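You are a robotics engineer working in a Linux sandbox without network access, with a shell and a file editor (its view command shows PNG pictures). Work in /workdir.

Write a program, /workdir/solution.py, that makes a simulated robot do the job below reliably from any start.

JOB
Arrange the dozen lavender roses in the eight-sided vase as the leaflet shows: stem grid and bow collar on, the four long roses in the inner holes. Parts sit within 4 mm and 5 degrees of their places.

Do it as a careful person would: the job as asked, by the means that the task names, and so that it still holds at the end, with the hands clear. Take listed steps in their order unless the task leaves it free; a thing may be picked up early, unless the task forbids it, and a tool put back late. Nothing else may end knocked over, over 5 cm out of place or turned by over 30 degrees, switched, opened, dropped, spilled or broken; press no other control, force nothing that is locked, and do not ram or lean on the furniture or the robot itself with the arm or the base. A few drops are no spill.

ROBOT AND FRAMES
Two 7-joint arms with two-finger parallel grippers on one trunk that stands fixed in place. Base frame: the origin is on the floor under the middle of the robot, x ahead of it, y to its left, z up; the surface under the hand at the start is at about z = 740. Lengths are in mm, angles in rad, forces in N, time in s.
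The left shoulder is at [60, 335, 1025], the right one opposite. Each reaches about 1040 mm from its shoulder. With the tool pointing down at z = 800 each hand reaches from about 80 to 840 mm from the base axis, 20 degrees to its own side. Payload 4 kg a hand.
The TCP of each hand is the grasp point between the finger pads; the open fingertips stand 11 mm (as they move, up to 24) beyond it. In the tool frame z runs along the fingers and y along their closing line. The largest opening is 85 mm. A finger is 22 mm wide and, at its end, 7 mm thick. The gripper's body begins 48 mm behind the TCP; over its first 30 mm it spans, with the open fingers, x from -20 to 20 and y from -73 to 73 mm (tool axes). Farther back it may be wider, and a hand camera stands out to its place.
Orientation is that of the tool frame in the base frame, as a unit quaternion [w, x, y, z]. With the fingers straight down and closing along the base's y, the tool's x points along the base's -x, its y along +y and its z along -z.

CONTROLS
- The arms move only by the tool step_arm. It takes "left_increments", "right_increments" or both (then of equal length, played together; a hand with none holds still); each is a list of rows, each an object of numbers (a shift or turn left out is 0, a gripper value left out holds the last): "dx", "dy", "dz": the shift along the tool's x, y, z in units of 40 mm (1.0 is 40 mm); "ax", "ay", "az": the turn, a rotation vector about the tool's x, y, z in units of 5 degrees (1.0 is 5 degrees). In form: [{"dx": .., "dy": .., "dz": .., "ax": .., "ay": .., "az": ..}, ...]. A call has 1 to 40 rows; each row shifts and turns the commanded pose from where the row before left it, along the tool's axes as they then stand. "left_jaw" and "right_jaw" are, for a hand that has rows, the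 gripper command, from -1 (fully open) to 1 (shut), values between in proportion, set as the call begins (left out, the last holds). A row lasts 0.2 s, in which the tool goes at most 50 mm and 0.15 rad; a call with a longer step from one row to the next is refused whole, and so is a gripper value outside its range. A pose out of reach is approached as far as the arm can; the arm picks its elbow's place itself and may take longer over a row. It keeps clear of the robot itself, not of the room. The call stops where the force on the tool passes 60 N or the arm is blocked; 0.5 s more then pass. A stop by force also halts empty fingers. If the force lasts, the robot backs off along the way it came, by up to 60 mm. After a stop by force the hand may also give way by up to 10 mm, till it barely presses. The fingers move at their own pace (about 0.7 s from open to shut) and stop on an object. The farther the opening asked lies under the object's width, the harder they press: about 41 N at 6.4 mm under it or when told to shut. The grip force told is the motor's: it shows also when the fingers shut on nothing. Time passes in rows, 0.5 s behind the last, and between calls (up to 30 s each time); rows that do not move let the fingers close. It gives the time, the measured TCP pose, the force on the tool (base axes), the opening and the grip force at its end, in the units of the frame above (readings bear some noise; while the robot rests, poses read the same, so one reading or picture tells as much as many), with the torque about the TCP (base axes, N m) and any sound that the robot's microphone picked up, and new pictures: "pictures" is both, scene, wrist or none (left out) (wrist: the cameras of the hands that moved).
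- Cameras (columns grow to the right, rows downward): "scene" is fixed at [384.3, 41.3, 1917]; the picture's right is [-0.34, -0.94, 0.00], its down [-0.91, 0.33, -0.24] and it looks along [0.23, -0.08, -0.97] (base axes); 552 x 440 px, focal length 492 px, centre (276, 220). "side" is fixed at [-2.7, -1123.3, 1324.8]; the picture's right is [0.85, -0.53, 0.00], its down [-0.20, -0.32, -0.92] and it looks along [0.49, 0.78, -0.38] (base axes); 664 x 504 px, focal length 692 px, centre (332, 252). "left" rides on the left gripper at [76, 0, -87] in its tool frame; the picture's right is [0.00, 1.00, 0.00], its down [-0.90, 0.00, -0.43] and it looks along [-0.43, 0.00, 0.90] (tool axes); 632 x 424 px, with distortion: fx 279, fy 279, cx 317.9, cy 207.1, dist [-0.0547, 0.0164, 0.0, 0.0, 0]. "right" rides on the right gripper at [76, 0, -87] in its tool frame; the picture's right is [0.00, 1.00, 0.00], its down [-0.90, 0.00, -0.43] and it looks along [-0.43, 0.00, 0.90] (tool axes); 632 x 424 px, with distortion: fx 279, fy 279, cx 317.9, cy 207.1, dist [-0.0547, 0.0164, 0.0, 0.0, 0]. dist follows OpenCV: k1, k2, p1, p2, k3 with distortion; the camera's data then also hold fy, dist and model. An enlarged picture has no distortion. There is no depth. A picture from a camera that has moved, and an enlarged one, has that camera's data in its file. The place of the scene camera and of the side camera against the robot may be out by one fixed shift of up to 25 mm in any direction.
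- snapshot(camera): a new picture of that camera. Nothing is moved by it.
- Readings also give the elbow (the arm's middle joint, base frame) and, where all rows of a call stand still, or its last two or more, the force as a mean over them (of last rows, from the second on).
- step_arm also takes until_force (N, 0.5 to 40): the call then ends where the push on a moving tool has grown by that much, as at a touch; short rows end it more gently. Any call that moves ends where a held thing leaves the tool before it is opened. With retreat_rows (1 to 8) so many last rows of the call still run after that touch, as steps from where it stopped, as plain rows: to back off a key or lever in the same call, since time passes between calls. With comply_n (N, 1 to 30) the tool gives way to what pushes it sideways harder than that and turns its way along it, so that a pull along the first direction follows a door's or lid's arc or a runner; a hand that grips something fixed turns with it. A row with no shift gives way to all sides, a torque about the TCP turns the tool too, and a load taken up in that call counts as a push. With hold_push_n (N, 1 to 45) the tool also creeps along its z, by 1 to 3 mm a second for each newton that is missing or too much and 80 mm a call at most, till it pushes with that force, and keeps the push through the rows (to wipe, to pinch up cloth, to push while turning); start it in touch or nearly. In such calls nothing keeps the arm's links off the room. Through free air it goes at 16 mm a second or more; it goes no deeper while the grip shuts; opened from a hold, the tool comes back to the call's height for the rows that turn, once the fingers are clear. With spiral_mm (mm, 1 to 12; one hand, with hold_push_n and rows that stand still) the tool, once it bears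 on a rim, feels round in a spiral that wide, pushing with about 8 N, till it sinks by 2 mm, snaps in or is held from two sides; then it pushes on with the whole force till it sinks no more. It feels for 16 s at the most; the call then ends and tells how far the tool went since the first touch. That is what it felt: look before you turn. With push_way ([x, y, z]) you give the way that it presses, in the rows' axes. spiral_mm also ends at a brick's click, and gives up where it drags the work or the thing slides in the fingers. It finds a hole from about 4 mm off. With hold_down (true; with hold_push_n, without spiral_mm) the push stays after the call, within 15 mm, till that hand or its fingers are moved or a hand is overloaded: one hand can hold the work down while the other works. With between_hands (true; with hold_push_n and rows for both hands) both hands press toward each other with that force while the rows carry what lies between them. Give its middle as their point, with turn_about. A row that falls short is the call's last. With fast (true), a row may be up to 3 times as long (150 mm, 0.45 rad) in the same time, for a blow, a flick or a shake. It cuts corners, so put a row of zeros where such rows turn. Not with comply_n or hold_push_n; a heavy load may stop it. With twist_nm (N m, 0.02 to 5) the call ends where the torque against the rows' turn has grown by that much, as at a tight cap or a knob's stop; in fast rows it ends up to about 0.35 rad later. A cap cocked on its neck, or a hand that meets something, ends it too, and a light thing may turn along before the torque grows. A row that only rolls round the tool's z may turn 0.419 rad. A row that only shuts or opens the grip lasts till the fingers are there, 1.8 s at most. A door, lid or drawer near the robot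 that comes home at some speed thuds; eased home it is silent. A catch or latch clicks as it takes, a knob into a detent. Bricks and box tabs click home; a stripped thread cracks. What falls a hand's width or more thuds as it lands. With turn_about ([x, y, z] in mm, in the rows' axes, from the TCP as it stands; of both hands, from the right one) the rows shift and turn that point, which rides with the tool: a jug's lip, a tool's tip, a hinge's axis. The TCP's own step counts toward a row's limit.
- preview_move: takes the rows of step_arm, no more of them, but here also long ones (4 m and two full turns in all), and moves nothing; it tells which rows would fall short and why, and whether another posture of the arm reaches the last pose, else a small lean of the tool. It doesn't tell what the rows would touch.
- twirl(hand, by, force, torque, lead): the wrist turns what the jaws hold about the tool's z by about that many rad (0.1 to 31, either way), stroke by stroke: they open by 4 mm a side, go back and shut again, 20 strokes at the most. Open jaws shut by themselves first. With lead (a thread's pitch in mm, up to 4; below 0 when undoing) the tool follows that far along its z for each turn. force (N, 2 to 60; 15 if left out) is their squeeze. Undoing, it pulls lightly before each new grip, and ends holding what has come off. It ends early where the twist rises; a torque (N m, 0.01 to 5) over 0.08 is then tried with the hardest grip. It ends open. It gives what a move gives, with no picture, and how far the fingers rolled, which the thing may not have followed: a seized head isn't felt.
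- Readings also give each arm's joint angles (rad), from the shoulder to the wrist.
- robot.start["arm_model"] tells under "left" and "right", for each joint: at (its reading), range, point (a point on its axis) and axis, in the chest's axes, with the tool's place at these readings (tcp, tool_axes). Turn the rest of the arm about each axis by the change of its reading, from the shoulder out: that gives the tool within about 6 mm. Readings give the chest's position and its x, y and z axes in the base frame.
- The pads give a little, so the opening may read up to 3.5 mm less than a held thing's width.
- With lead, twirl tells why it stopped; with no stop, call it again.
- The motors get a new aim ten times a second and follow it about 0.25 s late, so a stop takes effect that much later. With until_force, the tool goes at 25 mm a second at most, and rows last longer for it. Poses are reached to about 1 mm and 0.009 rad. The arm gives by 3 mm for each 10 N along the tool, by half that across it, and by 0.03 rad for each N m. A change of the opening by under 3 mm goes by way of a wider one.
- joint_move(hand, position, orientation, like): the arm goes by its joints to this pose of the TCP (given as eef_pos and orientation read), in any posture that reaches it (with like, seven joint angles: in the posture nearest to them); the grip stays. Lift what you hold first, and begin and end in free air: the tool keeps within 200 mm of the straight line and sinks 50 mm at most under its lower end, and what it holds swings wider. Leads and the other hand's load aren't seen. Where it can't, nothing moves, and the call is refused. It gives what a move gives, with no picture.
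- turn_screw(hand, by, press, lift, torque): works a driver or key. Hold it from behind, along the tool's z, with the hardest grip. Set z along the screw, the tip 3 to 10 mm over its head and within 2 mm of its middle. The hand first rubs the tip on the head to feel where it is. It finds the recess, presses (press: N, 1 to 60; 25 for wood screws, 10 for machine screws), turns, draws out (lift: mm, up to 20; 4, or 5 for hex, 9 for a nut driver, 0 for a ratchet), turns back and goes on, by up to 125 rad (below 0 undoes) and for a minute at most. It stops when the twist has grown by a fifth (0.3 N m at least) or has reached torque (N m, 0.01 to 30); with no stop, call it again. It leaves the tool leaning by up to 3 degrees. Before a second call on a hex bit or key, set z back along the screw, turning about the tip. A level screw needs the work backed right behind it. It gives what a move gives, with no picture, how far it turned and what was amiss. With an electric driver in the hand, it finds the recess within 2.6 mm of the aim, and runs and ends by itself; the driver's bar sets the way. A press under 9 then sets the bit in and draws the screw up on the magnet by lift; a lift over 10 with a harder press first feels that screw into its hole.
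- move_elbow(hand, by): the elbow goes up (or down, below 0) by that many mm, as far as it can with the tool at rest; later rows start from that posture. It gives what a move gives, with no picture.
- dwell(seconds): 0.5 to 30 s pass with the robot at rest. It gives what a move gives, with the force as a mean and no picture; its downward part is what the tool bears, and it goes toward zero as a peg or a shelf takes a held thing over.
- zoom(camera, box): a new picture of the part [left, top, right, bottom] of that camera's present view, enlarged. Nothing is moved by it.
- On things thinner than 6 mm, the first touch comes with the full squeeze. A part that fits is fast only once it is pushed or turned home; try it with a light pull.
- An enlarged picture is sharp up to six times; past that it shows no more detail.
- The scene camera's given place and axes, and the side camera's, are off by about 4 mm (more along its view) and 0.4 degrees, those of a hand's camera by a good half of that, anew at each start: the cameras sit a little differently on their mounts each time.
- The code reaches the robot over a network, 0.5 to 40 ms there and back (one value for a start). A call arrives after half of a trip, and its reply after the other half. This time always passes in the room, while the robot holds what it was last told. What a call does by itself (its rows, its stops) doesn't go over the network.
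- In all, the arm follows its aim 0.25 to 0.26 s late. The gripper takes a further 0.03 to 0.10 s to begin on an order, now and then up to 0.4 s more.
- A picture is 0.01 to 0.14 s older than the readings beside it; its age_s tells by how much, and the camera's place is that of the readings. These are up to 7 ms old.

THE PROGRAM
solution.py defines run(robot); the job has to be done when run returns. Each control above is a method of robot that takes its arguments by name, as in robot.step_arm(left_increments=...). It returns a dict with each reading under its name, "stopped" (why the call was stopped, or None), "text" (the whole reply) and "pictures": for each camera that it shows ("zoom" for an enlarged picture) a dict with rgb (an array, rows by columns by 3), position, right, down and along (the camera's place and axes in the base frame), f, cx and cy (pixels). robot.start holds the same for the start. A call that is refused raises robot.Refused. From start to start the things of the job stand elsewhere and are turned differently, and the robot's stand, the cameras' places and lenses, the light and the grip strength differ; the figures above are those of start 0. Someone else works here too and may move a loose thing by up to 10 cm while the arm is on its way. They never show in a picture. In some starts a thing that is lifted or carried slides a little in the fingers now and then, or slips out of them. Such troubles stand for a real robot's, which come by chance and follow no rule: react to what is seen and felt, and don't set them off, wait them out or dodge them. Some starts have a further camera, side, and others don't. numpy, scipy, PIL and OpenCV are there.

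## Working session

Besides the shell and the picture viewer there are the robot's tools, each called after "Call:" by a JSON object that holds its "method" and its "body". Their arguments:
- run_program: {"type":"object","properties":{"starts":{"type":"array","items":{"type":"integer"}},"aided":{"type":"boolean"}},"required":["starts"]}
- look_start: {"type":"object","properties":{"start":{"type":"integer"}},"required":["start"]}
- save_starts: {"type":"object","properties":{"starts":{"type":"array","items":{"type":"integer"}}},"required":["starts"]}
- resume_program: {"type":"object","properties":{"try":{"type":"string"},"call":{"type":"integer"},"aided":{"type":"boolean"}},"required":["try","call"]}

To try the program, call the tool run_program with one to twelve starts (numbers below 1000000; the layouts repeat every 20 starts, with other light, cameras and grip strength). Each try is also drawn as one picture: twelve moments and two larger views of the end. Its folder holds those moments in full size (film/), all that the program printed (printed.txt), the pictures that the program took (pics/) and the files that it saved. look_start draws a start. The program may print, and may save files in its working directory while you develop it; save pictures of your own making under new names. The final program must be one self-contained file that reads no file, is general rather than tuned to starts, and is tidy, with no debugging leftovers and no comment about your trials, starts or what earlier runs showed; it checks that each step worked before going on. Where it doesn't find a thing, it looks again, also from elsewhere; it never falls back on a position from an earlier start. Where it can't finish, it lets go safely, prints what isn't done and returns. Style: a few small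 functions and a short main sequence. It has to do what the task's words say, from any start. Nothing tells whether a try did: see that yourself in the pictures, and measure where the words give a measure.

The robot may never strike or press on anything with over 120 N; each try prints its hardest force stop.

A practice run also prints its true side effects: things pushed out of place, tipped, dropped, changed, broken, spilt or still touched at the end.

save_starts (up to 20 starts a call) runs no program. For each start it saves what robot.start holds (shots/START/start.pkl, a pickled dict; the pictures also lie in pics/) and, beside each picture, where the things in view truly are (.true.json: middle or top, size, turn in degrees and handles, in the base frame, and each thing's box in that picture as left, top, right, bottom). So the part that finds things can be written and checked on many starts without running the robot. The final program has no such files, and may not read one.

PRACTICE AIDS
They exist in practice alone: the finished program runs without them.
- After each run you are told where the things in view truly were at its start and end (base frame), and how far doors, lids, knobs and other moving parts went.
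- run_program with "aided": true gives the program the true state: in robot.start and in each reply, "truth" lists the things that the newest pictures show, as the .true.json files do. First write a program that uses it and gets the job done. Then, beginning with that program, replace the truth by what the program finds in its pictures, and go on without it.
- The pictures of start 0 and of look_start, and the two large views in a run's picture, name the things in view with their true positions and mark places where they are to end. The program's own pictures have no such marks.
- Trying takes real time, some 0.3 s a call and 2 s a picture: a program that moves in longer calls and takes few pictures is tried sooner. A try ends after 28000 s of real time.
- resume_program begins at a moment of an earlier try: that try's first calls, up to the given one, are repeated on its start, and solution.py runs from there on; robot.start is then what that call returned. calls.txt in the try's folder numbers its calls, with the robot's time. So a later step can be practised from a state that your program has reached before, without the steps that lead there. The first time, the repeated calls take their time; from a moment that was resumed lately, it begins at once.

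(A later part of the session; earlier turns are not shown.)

```bash
cd /workdir && cat src/e_job.py
```

```text
# ---------------------------------------------------------------- the work cell

# Upright cylinders (x, y, radius, bottom, top) to keep out of. The room's are given from the vase.
TRUNK = [[60, 330, 55, 0, 980], [60, -330, 55, 0, 980], [-20, 0, 45, 0, 2500]]
ROOM = np.array([[9520, 0, 9000, 0, 2500]]                                            # wall and sill
                + [[470, y, 110, 0, 1030] for y in range(-140, 200, 80)]              # leaflet
                + [[x, 660, 110, 0, 1030] for x in range(-230, 130, 80)], float)      # neighbouring leaflet
VASE_BODY = np.array([[0, 0, 62, 0, 120], [0, 0, 72, 120, 180], [0, 0, 84, 180, 235]])
DEPTH = 187.0                   # from a hole's mouth to the floor of the vase


class Cell:
    """The robot, and what is known of the arrangement so far."""

    def __init__(self, robot):
        self.robot, self.state = robot, robot.start
        self.arms = {1: Arm(self, "left"), -1: Arm(self, "right")}
        between_hands = np.mean([place(arm.pose) for arm in self.arms.values()], 0)
        between_hands[2] = TABLE + VASE.height
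        self.crown = VASE       # what shows at the top of the vase; top is its pose
        self.top = max((match_part(arm.lens, VASE, between_hands, 350) for arm in self.arms.values()),
                       key=lambda entry: entry[0])[1]
        self.middle = np.r_[place(self.top)[:2], TABLE]
        self.planted = []

    def rose_in(self, hole):
        length, mouth = HOLES[hole]
        return Rose(length, self.top @ mouth @ frame(-DEPTH * Z, Z, X))

    def posts(self):
        vase = VASE_BODY + np.r_[place(self.top)[:2], 0, TABLE, TABLE]
        return np.vstack([vase, TRUNK, ROOM + np.r_[self.middle[:2], 0, 0, 0]]
                         + [posts_around(self.rose_in(hole).balls(DEPTH + 20)) for hole in self.planted])


def above(pose, height):
    return shift(height * Z) @ pose


def behind(pose, distance):
    return pose @ shift(-distance * Z)


def nearest_turn(pose, period, axis, heading):
    """The pose turned by whole periods so that one of its axes comes nearest to a heading."""
    return pose @ turn(Z, period * round(wrap(heading - bearing(pose[:3, :3] @ axis)) / period))


def close_to(pose, other, distance, degrees):
    angle = np.degrees(Rotation.from_matrix((inverse(pose) @ other)[:3, :3]).magnitude())
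    return norm(place(pose) - place(other)) < distance and angle < degrees


def aim_camera(arm, target, heading, tilt, distance):
    """Point the hand's camera at the target, about along that heading and that far tilted from straight down."""
    swings = [swing for swing in range(-180, 180, 20) if abs(swing) * tilt <= 1500]
    arm.travel([(abs(swing) * tilt / 1000 + abs(tip) / 8 + abs(back) / 40,
                 [shift(target) @ turn(Z, heading + swing) @ turn(Y, -tilt - tip) @ DOWN @ turn(Z, 90)
                  @ shift(-(distance + back) * Z) @ inverse(CAMERA)])
                for swing, tip, back in product(swings, (0, 8, -8), (0, 40, -40))])
    if arm.reading("gripper_width") < 80 and not arm.holding():
        arm.jaws(85)


def park(arm):
    """Take the hand out of the other one's way."""
    spot = arm.cell.middle + [-60, arm.side * 440, 370]
    if norm(place(arm.pose) - spot) > 100:
        arm.travel([(abs(yaw) / 90 + ahead / 80, [shift(spot + ahead * X) @ turn(Z, arm.side * (yaw - 90)) @ DOWN])
                    for yaw, ahead in product((0, 45, -45, 90, -90), (0, 80))])


def overviews(arm, spots):
    """Pictures from above these spots of the table, given from its middle."""
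    for x, y in spots:
        try:
            aim_camera(arm, arm.cell.middle + [x, y * arm.side, 0], 0, 0, 480)
        except Setback:
            continue
        yield arm.look()


def measure_part(arm, part, rough):
    """Look closely at a part that is about at this pose. Gives its pose, or None if it is not there."""
    aim_camera(arm, place(rough), -50 * arm.side, 50 if arm.cell.planted else 0, 280)
    view = arm.look(place(rough))
    rough = nearest_turn(match_part(view, part, place(rough), 60)[1], part.period, X, bearing(rough[:3, 0]))
    pose, share = fit_part([view], part, turn_to_bow(view, rough) if part is COLLAR else rough, LEVEL)
    return pose if share > 0.45 else None


def seek_part(arm, part):
    """Search the table for a part and measure it."""
    cell = arm.cell
    views = [arm.look()]
    park(arm.other)
    views.append(View(cell.robot.snapshot(camera="scene")["pictures"]["scene"]))

    def match(view):
        return match_part(view, part, cell.middle + part.height * Z, 450)

    for score, rough in chain(sorted(map(match, views), key=lambda entry: -entry[0]),
                              map(match, overviews(arm, [(0, -50), (250, 0), (50, 250), (50, -300)]))):
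        pose = measure_part(arm, part, rough) if score > 0.25 else None
        if pose is not None:
            return pose
    raise Setback(f"the {part.name} is not to be found")


def calibrate(cell):
    """From views of the grid, find how the hands' cameras sit and make the arms' readings agree."""
    found = []
    for arm in (cell.arms[-1], cell.arms[1]):
        grid, views = seek_part(arm, GRID), []
        for heading, tilt, distance in ((-20, 20, 260), (45, 30, 190), (85, 60, 260)):
            aim_camera(arm, place(grid), -heading * arm.side, tilt, distance)
            views.append(arm.look(place(grid), 95))
        grid, share = fit_part(views, GRID, grid, ANYHOW, (14, 10, 7, 5, 4, 4), calibrate=True)
        found.append(place(grid))
        if share < 0.6 or norm(found[-1] - found[0]) > 8:
            raise Setback("the views of the grid disagree")
        arm.mount = inverse(views[0].given) @ views[0].pose
        arm.bias = np.r_[found[0][:2], TABLE + GRID.height] - found[-1]


def locate_vase(arm):
    cell = arm.cell
    cell.top = nearest_turn(seek_part(arm, cell.crown), cell.crown.period, X, bearing(cell.top[:3, 0]))


def stand_watch(arm):
    """Put the hand's camera where it sees the top of the vase and what the other hand brings there."""
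    aim_camera(arm, place(arm.cell.top) + [0, -130 * arm.side, 90], -35 * arm.side, 66, 330)


def check_vase(arm):
    """From its watch, the hand makes sure of the vase's place. Gives the slight shift by which its camera is off."""
    cell = arm.cell
    seen, share = fit_part([arm.look(place(cell.top), 70)], cell.crown, cell.top, SHIFTED)
    if share < 0.3 or not close_to(seen, cell.top, 5, 1):
        locate_vase(arm)
        raise Setback("the vase has been moved")
    return cell.top @ inverse(seen)


def take(arm, grasp, opening, width):
    """Come down on a grasp, shut the jaws on something about that wide and lift it. Gives the pose it gripped in."""
    blocked = arm.glide(grasp, 25, touch=5) and place(arm.pose)[2] > place(grasp)[2] + 4
    if blocked or abs(arm.jaws(0) - width) > 3:
        arm.jaws(opening)
        arm.glide(behind(grasp, 110))
        raise Setback("the grasp missed")
    arm.source = arm.pose
    arm.glide(behind(grasp, 30), 40)
    arm.glide(behind(grasp, 130))
    return arm.source


def put_back(arm):
    """Lay the held thing down where it came from."""
    width = arm.reading("gripper_width")
    arm.travel([(0, [behind(arm.source, 130), arm.source])])
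    arm.glide(arm.source, 25, touch=5)
    arm.release(width + 12)
    arm.glide(behind(arm.source, 130))


def check_hold(arm, name):
    if not arm.holding():
        raise Setback(f"the {name} slipped out")


# ---------------------------------------------------------------- grid and collar

KNOB_GRASPS = [shift((FINGERTIP + 3) * Z) @ turn(Z, yaw) @ DOWN for yaw in range(0, 360, 15)]
RIM_GRASPS = [turn(Z, angle) @ shift([0, 73, FINGERTIP - 15]) @ turn(Z, 180 * (angle < 0)) @ DOWN
              for angle in (82.5, 97.5, -82.5, -97.5)]      # with the camera over the bow


def pick_part(arm, part, pose, grasps, width):
    """Lift the part by one of the grasps, which are given in its frame."""
    chosen = inverse(pose) @ arm.travel([(0, [above(pose @ grasp, 110), pose @ grasp]) for grasp in grasps])[1]
    arm.jaws(width + 12)
    arm.glide(above(pose @ chosen, 45))
    seen, share = fit_part([arm.look()], part, pose, SHIFTED, (6, 4, 3))
    if share < 0.25 or not close_to(seen, pose, 4, 1):
        arm.glide(above(arm.aim, 65))
        raise Setback(f"the {part.name} has been moved")
    arm.held = inverse(take(arm, pose @ chosen, width + 12, width)) @ pose
    ring = circle(60, 12, (0, 0, -part.height / 2))[:, 0]
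    arm.load = carry_balls(arm.held, np.c_[ring, [32] * 12])


def part_in_hand(arm, part):
    """The pose of a held part in the tool frame, as the cameras of both hands see it."""
    check_hold(arm, part.name)
    views = [arm.look(), arm.other.look(place(arm.pose @ arm.held))]
    slides = np.linspace(0, 1.5, 30)[:, None] * arm.random.normal(0, [3, 1, 3, 0.04, 0.07, 0.05], (30, 6))
    pose, share = max((fit_part(views, part, arm.pose @ nudge(slide) @ arm.held, ANYHOW) for slide in slides),
                      key=lambda entry: entry[1])
    if share < 0.25:
        raise Setback(f"the {part.name} sits badly in the fingers")
    return inverse(arm.pose) @ pose


def set_down(arm, part, seat, stop, opening):
    """Lower the held part onto its seat and let go, at a touch or that high over it. Gives its pose there."""
    aim_camera(arm.other, place(seat), 80 * arm.side, 58, 390)
    arm.travel([(0, [above(seat, height) @ inverse(arm.held) for height in (120, 50)])])
    check_vase(arm.other)
    arm.held = part_in_hand(arm, part)
    arm.glide(above(seat, 60) @ inverse(arm.held))
    arm.feed([above(seat, height) for height in (45, 30, 18, stop)], 6)
    arm.release(opening)
    arm.glide(above(arm.aim, 80))
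    park(arm.other)
    pose = measure_part(arm, part, seat)
    if pose is None:
        raise Setback(f"the {part.name} is not on the vase")
    return pose


def fit_grid(cell):
    arm = cell.arms[1]
    if not arm.holding():
        locate_vase(arm)
        pick_part(arm, GRID, seek_part(arm, GRID), KNOB_GRASPS, 17)
    seat = nearest_turn(above(cell.top, MOUTHS.height - VASE.height), 45, X, bearing((arm.source @ arm.held)[:3, 0]))
    pose = set_down(arm, GRID, seat, -4, 45)
    if not close_to(pose, seat, 3, 3):
        pick_part(arm, GRID, pose, KNOB_GRASPS, 17)
        raise Setback("the stem grid sat askew")
    cell.top, cell.crown = pose, MOUTHS


def fit_collar(cell):
    arm = cell.arms[1]
    if not arm.holding():
        pick_part(arm, COLLAR, seek_part(arm, COLLAR), RIM_GRASPS, 14.5)
    seat = nearest_turn(above(cell.top, 2.5), 90, -Y, 180)
    if not close_to(set_down(arm, COLLAR, seat, 8, 26), seat, 3.5, 4):
        print("the bow collar sits askew")


# ---------------------------------------------------------------- planting roses

ASIDE, HOVER = 160.0, 35.0      # a stem's end comes to its hole from this far out, this high over it
LEAST_REACH = DEPTH + 50        # a stem must reach this far out of the fingers


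def stem_grasp(rose, along, roll):
    """A grasp from above, that far from the cut end, with the fingertips just clear of the table."""
    point = carry(rose.pose, along * X)
    depth = np.clip(point[2] - TABLE - 2.5 - 0.3 * abs(roll), 4, 13)
    return frame(point, rose.pose[:3, 0], -Z) @ turn(X, roll) @ shift((depth - FINGERTIP) * Z)


def grasp_options(arm, roses, length):
    """The ways to take a rose of this length: (cost, rose, distance from its cut end, roll of the hand)."""
    best = 385 if length == LONG else 305
    for rose in roses:
        if rose.length != length:
            continue
        aside = (carry(rose.pose, best * X) - place(arm.cell.top))[1] * arm.side
        askew = abs(rose.pose[1, 0])                        # such a one would lie on top of the others
        for along in np.r_[best, length - LEAFY - 18:120:-35]:
            gap = min([other.gap(carry(rose.pose, along * X)) for other in roses if other is not rose] + [24])
            cost = abs(aside) / 100 + 9 * (aside < 0) - 5 * askew + (24 - gap) / 2 + abs(along - best) / 40
            for roll in (0, 12, -12, 24, -24):
                yield cost + abs(roll) / 10 + 9 * (along < LEAST_REACH), rose, along, roll


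def seek_rose(arm, length):
    """Search the table for a rose of this length and go over it. Gives the rose and how to take it."""
    cell = arm.cell
    aim_camera(arm, cell.middle + [80, 320 * arm.side, 0], 90 * arm.side, 20, 470)
    for view in chain([arm.look()], overviews(arm, [(0, 280), (250, 280), (80, 480), (-230, 80), (280, 50)])):
        options = list(grasp_options(arm, find_roses(view, cell.middle), length))
        choices = [(cost, [behind(stem_grasp(*how), back) for back in (120, 60, 0)]) for cost, *how in options]
        if choices:
            stand_watch(arm.other)
            chosen = arm.travel(choices)
            return next(option[1:] for option, choice in zip(options, choices) if choice[1] is chosen)
        park(arm.other)
    raise Setback("a rose is not to be found")


def pick_rose(arm, length):
    """Lift a rose of this length by its stem."""
    rose, along, roll = seek_rose(arm, length)
    arm.jaws(19)
    arm.glide(behind(arm.aim, -70))
    stem = trace_stem(arm.look(), rose.pose @ shift((along - 120) * X), 150, 4)
    if stem is None:
        arm.glide(behind(arm.aim, 70))
        raise Setback("the rose has been moved")
    rose = Rose(length, stem @ shift(carry(inverse(stem), place(rose.pose))[0] * X))
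    grasp = stem_grasp(rose, along, roll)
    arm.glide(behind(grasp, 30))
    held = inverse(take(arm, grasp, 19, 6.3)) @ rose.pose
    arm.held = frame(place(held) * [1, 0, 1], held[:3, 0] * [1, 0, 1], -Z)
    arm.load = Rose(length, arm.held).balls()
    if along < LEAST_REACH:
        arm.source = shift(100 * arm.side * Y) @ arm.source
        put_back(arm)
        raise Setback("the rose lay too near the vase")


def measure_rose(arm, length):
    """Let the other hand's camera tell how the rose sits in the fingers."""
    check_hold(arm, "rose")
    correction = check_vase(arm.other)
    view = arm.other.look()
    view.pose = correction @ view.pose
    expected, reach = arm.held, -place(arm.held)[0]
    stem = trace_stem(view, arm.pose @ expected @ turn(X, 90), reach, 25)
    if stem is None or abs(norm(place(stem) - place(arm.pose)) - reach) > 30:
        put_back(arm)
        raise Setback("the rose sat badly in the fingers")
    arm.held = inverse(arm.pose) @ stem @ turn(X, -90)
    arm.load = Rose(length, arm.held).balls()
    if not close_to(arm.held, expected, 60, 7):
        raise Setback("the rose has turned in the fingers")


def insert_rose(arm, hole):
    """Feed the stem down the hole till it stands on the floor of the vase, and let go."""
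    length, mouth = HOLES[hole][0], arm.cell.top @ HOLES[hole][1]

    def stem(height, out):
        return frame(carry(mouth, height * Z), mouth[:3, 2], out)

    choices = []
    for heading in arm.side * np.arange(55, 140, 7):
        out = carry(turn(Z, heading), X)
        poses = [stem(height, out) @ inverse(arm.held) for height in np.linspace(HOVER, -DEPTH, 5)]
        choices.append((abs(wrap(heading - bearing(mouth[:3, 0]))) / 40, [shift(ASIDE * out) @ poses[0]] + poses))
    outside, hover = arm.travel(choices)[:2]
    out = unit(place(outside) - place(hover))
    measure_rose(arm, length)
    arm.glide(stem(HOVER, out) @ inverse(arm.held))
    try:
        touched = (stem_shows(arm.other.look(carry(mouth, 40 * Z), 80), arm.pose @ arm.held, 5)
                   and arm.feed([stem(height, out) for height in (20, 6, -20, -DEPTH - 25)], 4.5))
    except Setback:
        touched = False
    if arm.holding() and not (touched and place(inverse(mouth) @ arm.pose @ arm.held)[2] < 20 - DEPTH):
        arm.glide(stem(HOVER, out) @ inverse(arm.held), 50)
        arm.glide(shift(ASIDE * out) @ arm.aim)
        raise Setback("the stem did not find its hole")
    arm.release(18)
    arm.glide(shift(ASIDE * out) @ arm.aim)


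def plant_rose(cell, hole):
    arm = cell.arms[side_of(cell, hole)]
    if arm.holding():
        stand_watch(arm.other)
    else:
        pick_rose(arm, HOLES[hole][0])
    insert_rose(arm, hole)
    if not stem_shows(arm.other.look(place(cell.top) + 30 * Z, 80), cell.rose_in(hole).pose, DEPTH + 20):
        raise Setback("the rose does not stand in its hole")
    cell.planted.append(hole)


def side_of(cell, hole):
    return 1 if wrap(bearing((cell.top @ HOLES[hole][1])[:3, 0]) + 5) > 0 else -1


def plant_next(cell):
    """Long roses first; on each side first the holes that the hand must reach past their neighbours."""
    def rank(hole):
        length, mouth = HOLES[hole]
        return -length, side_of(cell, hole) * (-1 if length == LONG else 1), abs((cell.top @ mouth)[1, 0])
    plant_rose(cell, min(set(range(len(HOLES))) - set(cell.planted), key=rank))


# ---------------------------------------------------------------- the job

def persist(step, cell, tries=6):
    for _ in range(tries):
        try:
            return step(cell)
        except Setback as setback:
            trouble = setback
    raise trouble


STEPS = [calibrate, fit_grid, fit_collar] + [plant_next] * len(HOLES)


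def run(robot):
    cell = Cell(robot)
    for step in STEPS:
        persist(step, cell)
```

```bash
cd /workdir && cat src/z_dev.py dv.py mock.py; ls runs
```

```text
# ======================= DEV HOOKS
import time as _time, functools as _ft
np.set_printoptions(precision=1, suppress=True, linewidth=200)
_G = {}
def _fmt(v):
    if isinstance(v, np.ndarray) and v.shape == (4, 4):
        return f"<{place(v)} {np.round(Rotation.from_matrix(v[:3, :3]).as_euler('ZYX', degrees=True), 1)}>"
    if isinstance(v, Rose): return f"Rose{v.length:.0f}{_fmt(v.pose)}"
    if isinstance(v, (Arm, Part)): return v.name
    if isinstance(v, tuple): return '(' + ' '.join(map(_fmt, v)) + ')'
    if isinstance(v, (float, np.floating)): return f"{v:.2f}"
    if isinstance(v, (list, View, Cell, range)) or callable(v): return ''
    return str(v)
def _t(): return f"{_G['cell'].state['time']:.0f}/{_G['spy'].n}" if 'cell' in _G else ''
def _truth():
    new = []
    for t in _G['cell'].state.get('truth') or []:
        k = (t['name'][:5], *t['centre'], t['yaw'], t['tilt'])
        if not any(o[0] == k[0] and max(abs(a - b) for a, b in zip(o[1:4], k[1:4])) < 2.5 for o in _G.setdefault('seen', [])):
            _G['seen'].append(k); new.append(k)
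    if new and _G['spy'].n > 3: print('      TRUE', ' '.join('%s(%d,%d,%d y%d t%d)' % k for k in new))
def _wrap(name, args=True):
    f = globals().get(name)
    if f is None: return
    def g(*a, **k):
        if _G.get('quiet'): return f(*a, **k)
        try:
            _G['quiet'] = name == 'part_in_hand'; r = f(*a, **k); _G['quiet'] = False
        except Setback as e:
            _G['quiet'] = False
            print(_t(), name, 'SETBACK', e); _truth(); raise
        print(_t(), name, ' '.join(_fmt(x) for x in a if args or not isinstance(x, (np.ndarray, Rose, tuple))), '->', _fmt(r), flush=True)
        if 'cell' in _G: _truth()
        return r
    globals()[name] = g
for _n in 'match_part fit_part turn_to_bow take seek_rose insert_rose stem_shows put_back'.split(): _wrap(_n, False)
for _n in 'part_in_hand'.split(): _wrap(_n)
_mr = measure_rose
def measure_rose(arm, length):
    try: _mr(arm, length)
    finally: print(_t(), 'held', _fmt(arm.held))
_init = Cell.__init__
import pickle as _pk, base64 as _b64
def _ci(self, robot):
    if _RESUME:
        d = _pk.loads(_b64.b64decode(_RESUME))
        st = dict(d['start']); st.update(robot.start); st['pictures'] = {h: robot.snapshot(camera=h)['pictures'][h] for h in d['cams']}
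        robot.start = st; robot.n += d['n']; del STEPS[:d['done']]; _G['done'] = d['done']
    _init(self, robot); _G['cell'] = self
    if _RESUME:
        self.top, self.middle, self.planted, self.crown = d['top'], d['middle'], d['planted'], VASE if d['done'] < 2 else MOUTHS
        for k, a in self.arms.items(): a.bias, a.mount, a.aim = d['arms'][k]
    _truth()
_persist = persist
def persist(step, c, *a, **k):
    if _G.get('done', 0) >= _STOP: raise SystemExit
    st = c.robot.start
    _pk.dump(dict(start={k: st[k] for k in ('arm_model', 'chest axes', 'chest position')}, cams=list(st['pictures']), n=c.robot.n, done=_G.setdefault('done', 0), top=c.top, middle=c.middle, planted=c.planted,
                  arms={k: (a.bias, a.mount, a.aim) for k, a in c.arms.items()}), open(f"state{_G['done']:02d}_{c.robot.n}.pkl", 'wb'))
    print('=====', _t(), 'step', _G['done'], step.__name__, _fmt(c.top))
    def g(c):
        try: return step(c)
        except Setback as e: print(_t(), '!!!!! SETBACK', e); raise
    r = _persist(g, c, *a, **k); _G['done'] += 1
    return r
Cell.__init__ = _ci
_glide = Arm.glide
def _gl(self, pose, speed=100, touch=None):
    r = _glide(self, pose, speed, touch)
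    if touch: print('   ', _t(), 'glide touch', r, place(self.pose), 'left', place(self.pose) - place(pose), 'F', self.reading('wrist_force'), 'w', self.reading('gripper_width'))
    return r
Arm.glide = _gl
class _Spy:
    def __init__(s, r): s.r, s.start, s.Refused, s.n = r, r.start, r.Refused, 0
    def __getattr__(s, n):
        def f(**k):
            try: o = getattr(s.r, n)(**k)
            except s.Refused as e: print('   REFUSED', n, e); raise
            s.n += 1
            for l in o['text'].split('\n'):
                if l.startswith('heard'): print('   ', o['time'], s.n, n, l)
            if o['stopped'] and 'as was asked' not in o['stopped']: print('    STOP', o['time'], s.n, n, o['stopped'])
            return o
        return f
_run = run
def run(robot):
    _G['spy'] = _Spy(robot); t0 = _time.time()
    try: _run(_G['spy'])
    except SystemExit: pass
    except Setback as e: print('GAVE UP', e)
    finally:
        c = _G['cell']
        print('mounts', [(a.name, a.bias, _fmt(a.mount)) for a in c.arms.values()], 'real', round(_time.time() - t0), 'cpu', round(_time.process_time()))
        if 'side' in _G['spy'].start['pictures']: robot.snapshot(camera='side')
        print('END', ' '.join('%s(%d,%d,%d y%d t%d)' % (t['name'][:5], *t['centre'], t['yaw'], t['tilt']) for t in robot.snapshot(camera='scene').get('truth') or []))
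        print('.' * 2400)
from lib import *
from vis import load
import pickle,glob
from PIL import Image
np.set_printoptions(precision=2,suppress=True,linewidth=200)
def f(v): return None if v is None else f"<{place(v)} {np.round(Rotation.from_matrix(v[:3, :3]).as_euler('ZYX', degrees=True), 2)}>"
def state(run): return pickle.load(open(sorted(glob.glob(f'runs/{run:03d}*/state*.pkl'))[-1],'rb'))
def view(run,i,side,st=None):
    st=st or state(run); p=load(glob.glob(f'runs/{run:03d}*/pics/{i:03d}_*.png')[0]); v=View(p,*st['arms'][side][:2]) if side else View(p); v.rgb=p['rgb']; return v
def draw(v,*sets,scale=1):
    im=cv2.resize(v.rgb,None,fx=scale,fy=scale,interpolation=cv2.INTER_CUBIC)
    for P,c in zip(sets,[(255,255,0),(255,0,0),(0,255,255)]):
        for u in (v.pixels(P)+.5)*scale-.5:
            if 0<=u[0]<im.shape[1]-1 and 0<=u[1]<im.shape[0]-1: im[int(u[1]):int(u[1])+2,int(u[0]):int(u[0])+2]=c
    return im
def save(ims,cols=2,name='/tmp/m.png'):
    h=max(i.shape[0] for i in ims);w=max(i.shape[1] for i in ims);o=np.zeros((-(-len(ims)//cols)*h,cols*w,3),np.uint8)
    for k,i in enumerate(ims): o[k//cols*h:k//cols*h+i.shape[0],k%cols*w:k%cols*w+i.shape[1]]=i
    Image.fromarray(o).save(name)
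import pickle,numpy as np
from kin import *
class Mock:
    class Refused(Exception): pass
    def __init__(s,n):
        s.start=pickle.load(open(f'shots/{n}/start.pkl','rb'));s.start['truth']=[]
        s.K={h:Kin(s.start,h) for h in('left','right')};s.st=dict(s.start)
    def set(s,h,q):
        p,R,_,_=s.K[h].fk(q);s.st=dict(s.st)
        s.st[h+'_eef_pos']=p[0];s.st[h+'_orientation']=Rot.from_matrix(R[0]).as_quat(scalar_first=True);s.st[h+'_joint angles']=q[0]
    def joint_move(s,hand,position,orientation,like):
        q,ok=s.K[hand].ik(np.array(position),Rot.from_quat(orientation,scalar_first=True).as_matrix(),np.array(like))
        s.st['time']=round(s.st['time']+np.abs(q[0]-s.st[hand+'_joint angles']).max()*3+.6,1);s.set(hand,q);return s.st
    def step_arm(s,**k):
        for h in s.K:
            for r in k.get(h+'_increments',[]):
                q=np.array(s.st[h+'_joint angles']);p,R,_,_=s.K[h].fk(q)
                v=np.array([r.get(a,0) for a in('dx','dy','dz','ax','ay','az')])
                q,ok=s.K[h].ik(p[0]+R[0]@v[:3]*40,R[0]@Rot.from_rotvec(np.radians(v[3:]*5)).as_matrix(),q,it=4,margin=0.02);s.set(h,q);s.st['time']=round(s.st['time']+.2,1)
        return s.st
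    def snapshot(s,**k): return s.st
    zoom=snapshot
002_start0
003_start5
004_start5
005_start5
006_start5
007_start5
008_start5
009_start5
010_start5
011_start5
012_start5
013_start5
014_start5
015_start5
016_start5
017_start5
018_start0
018_start1
```

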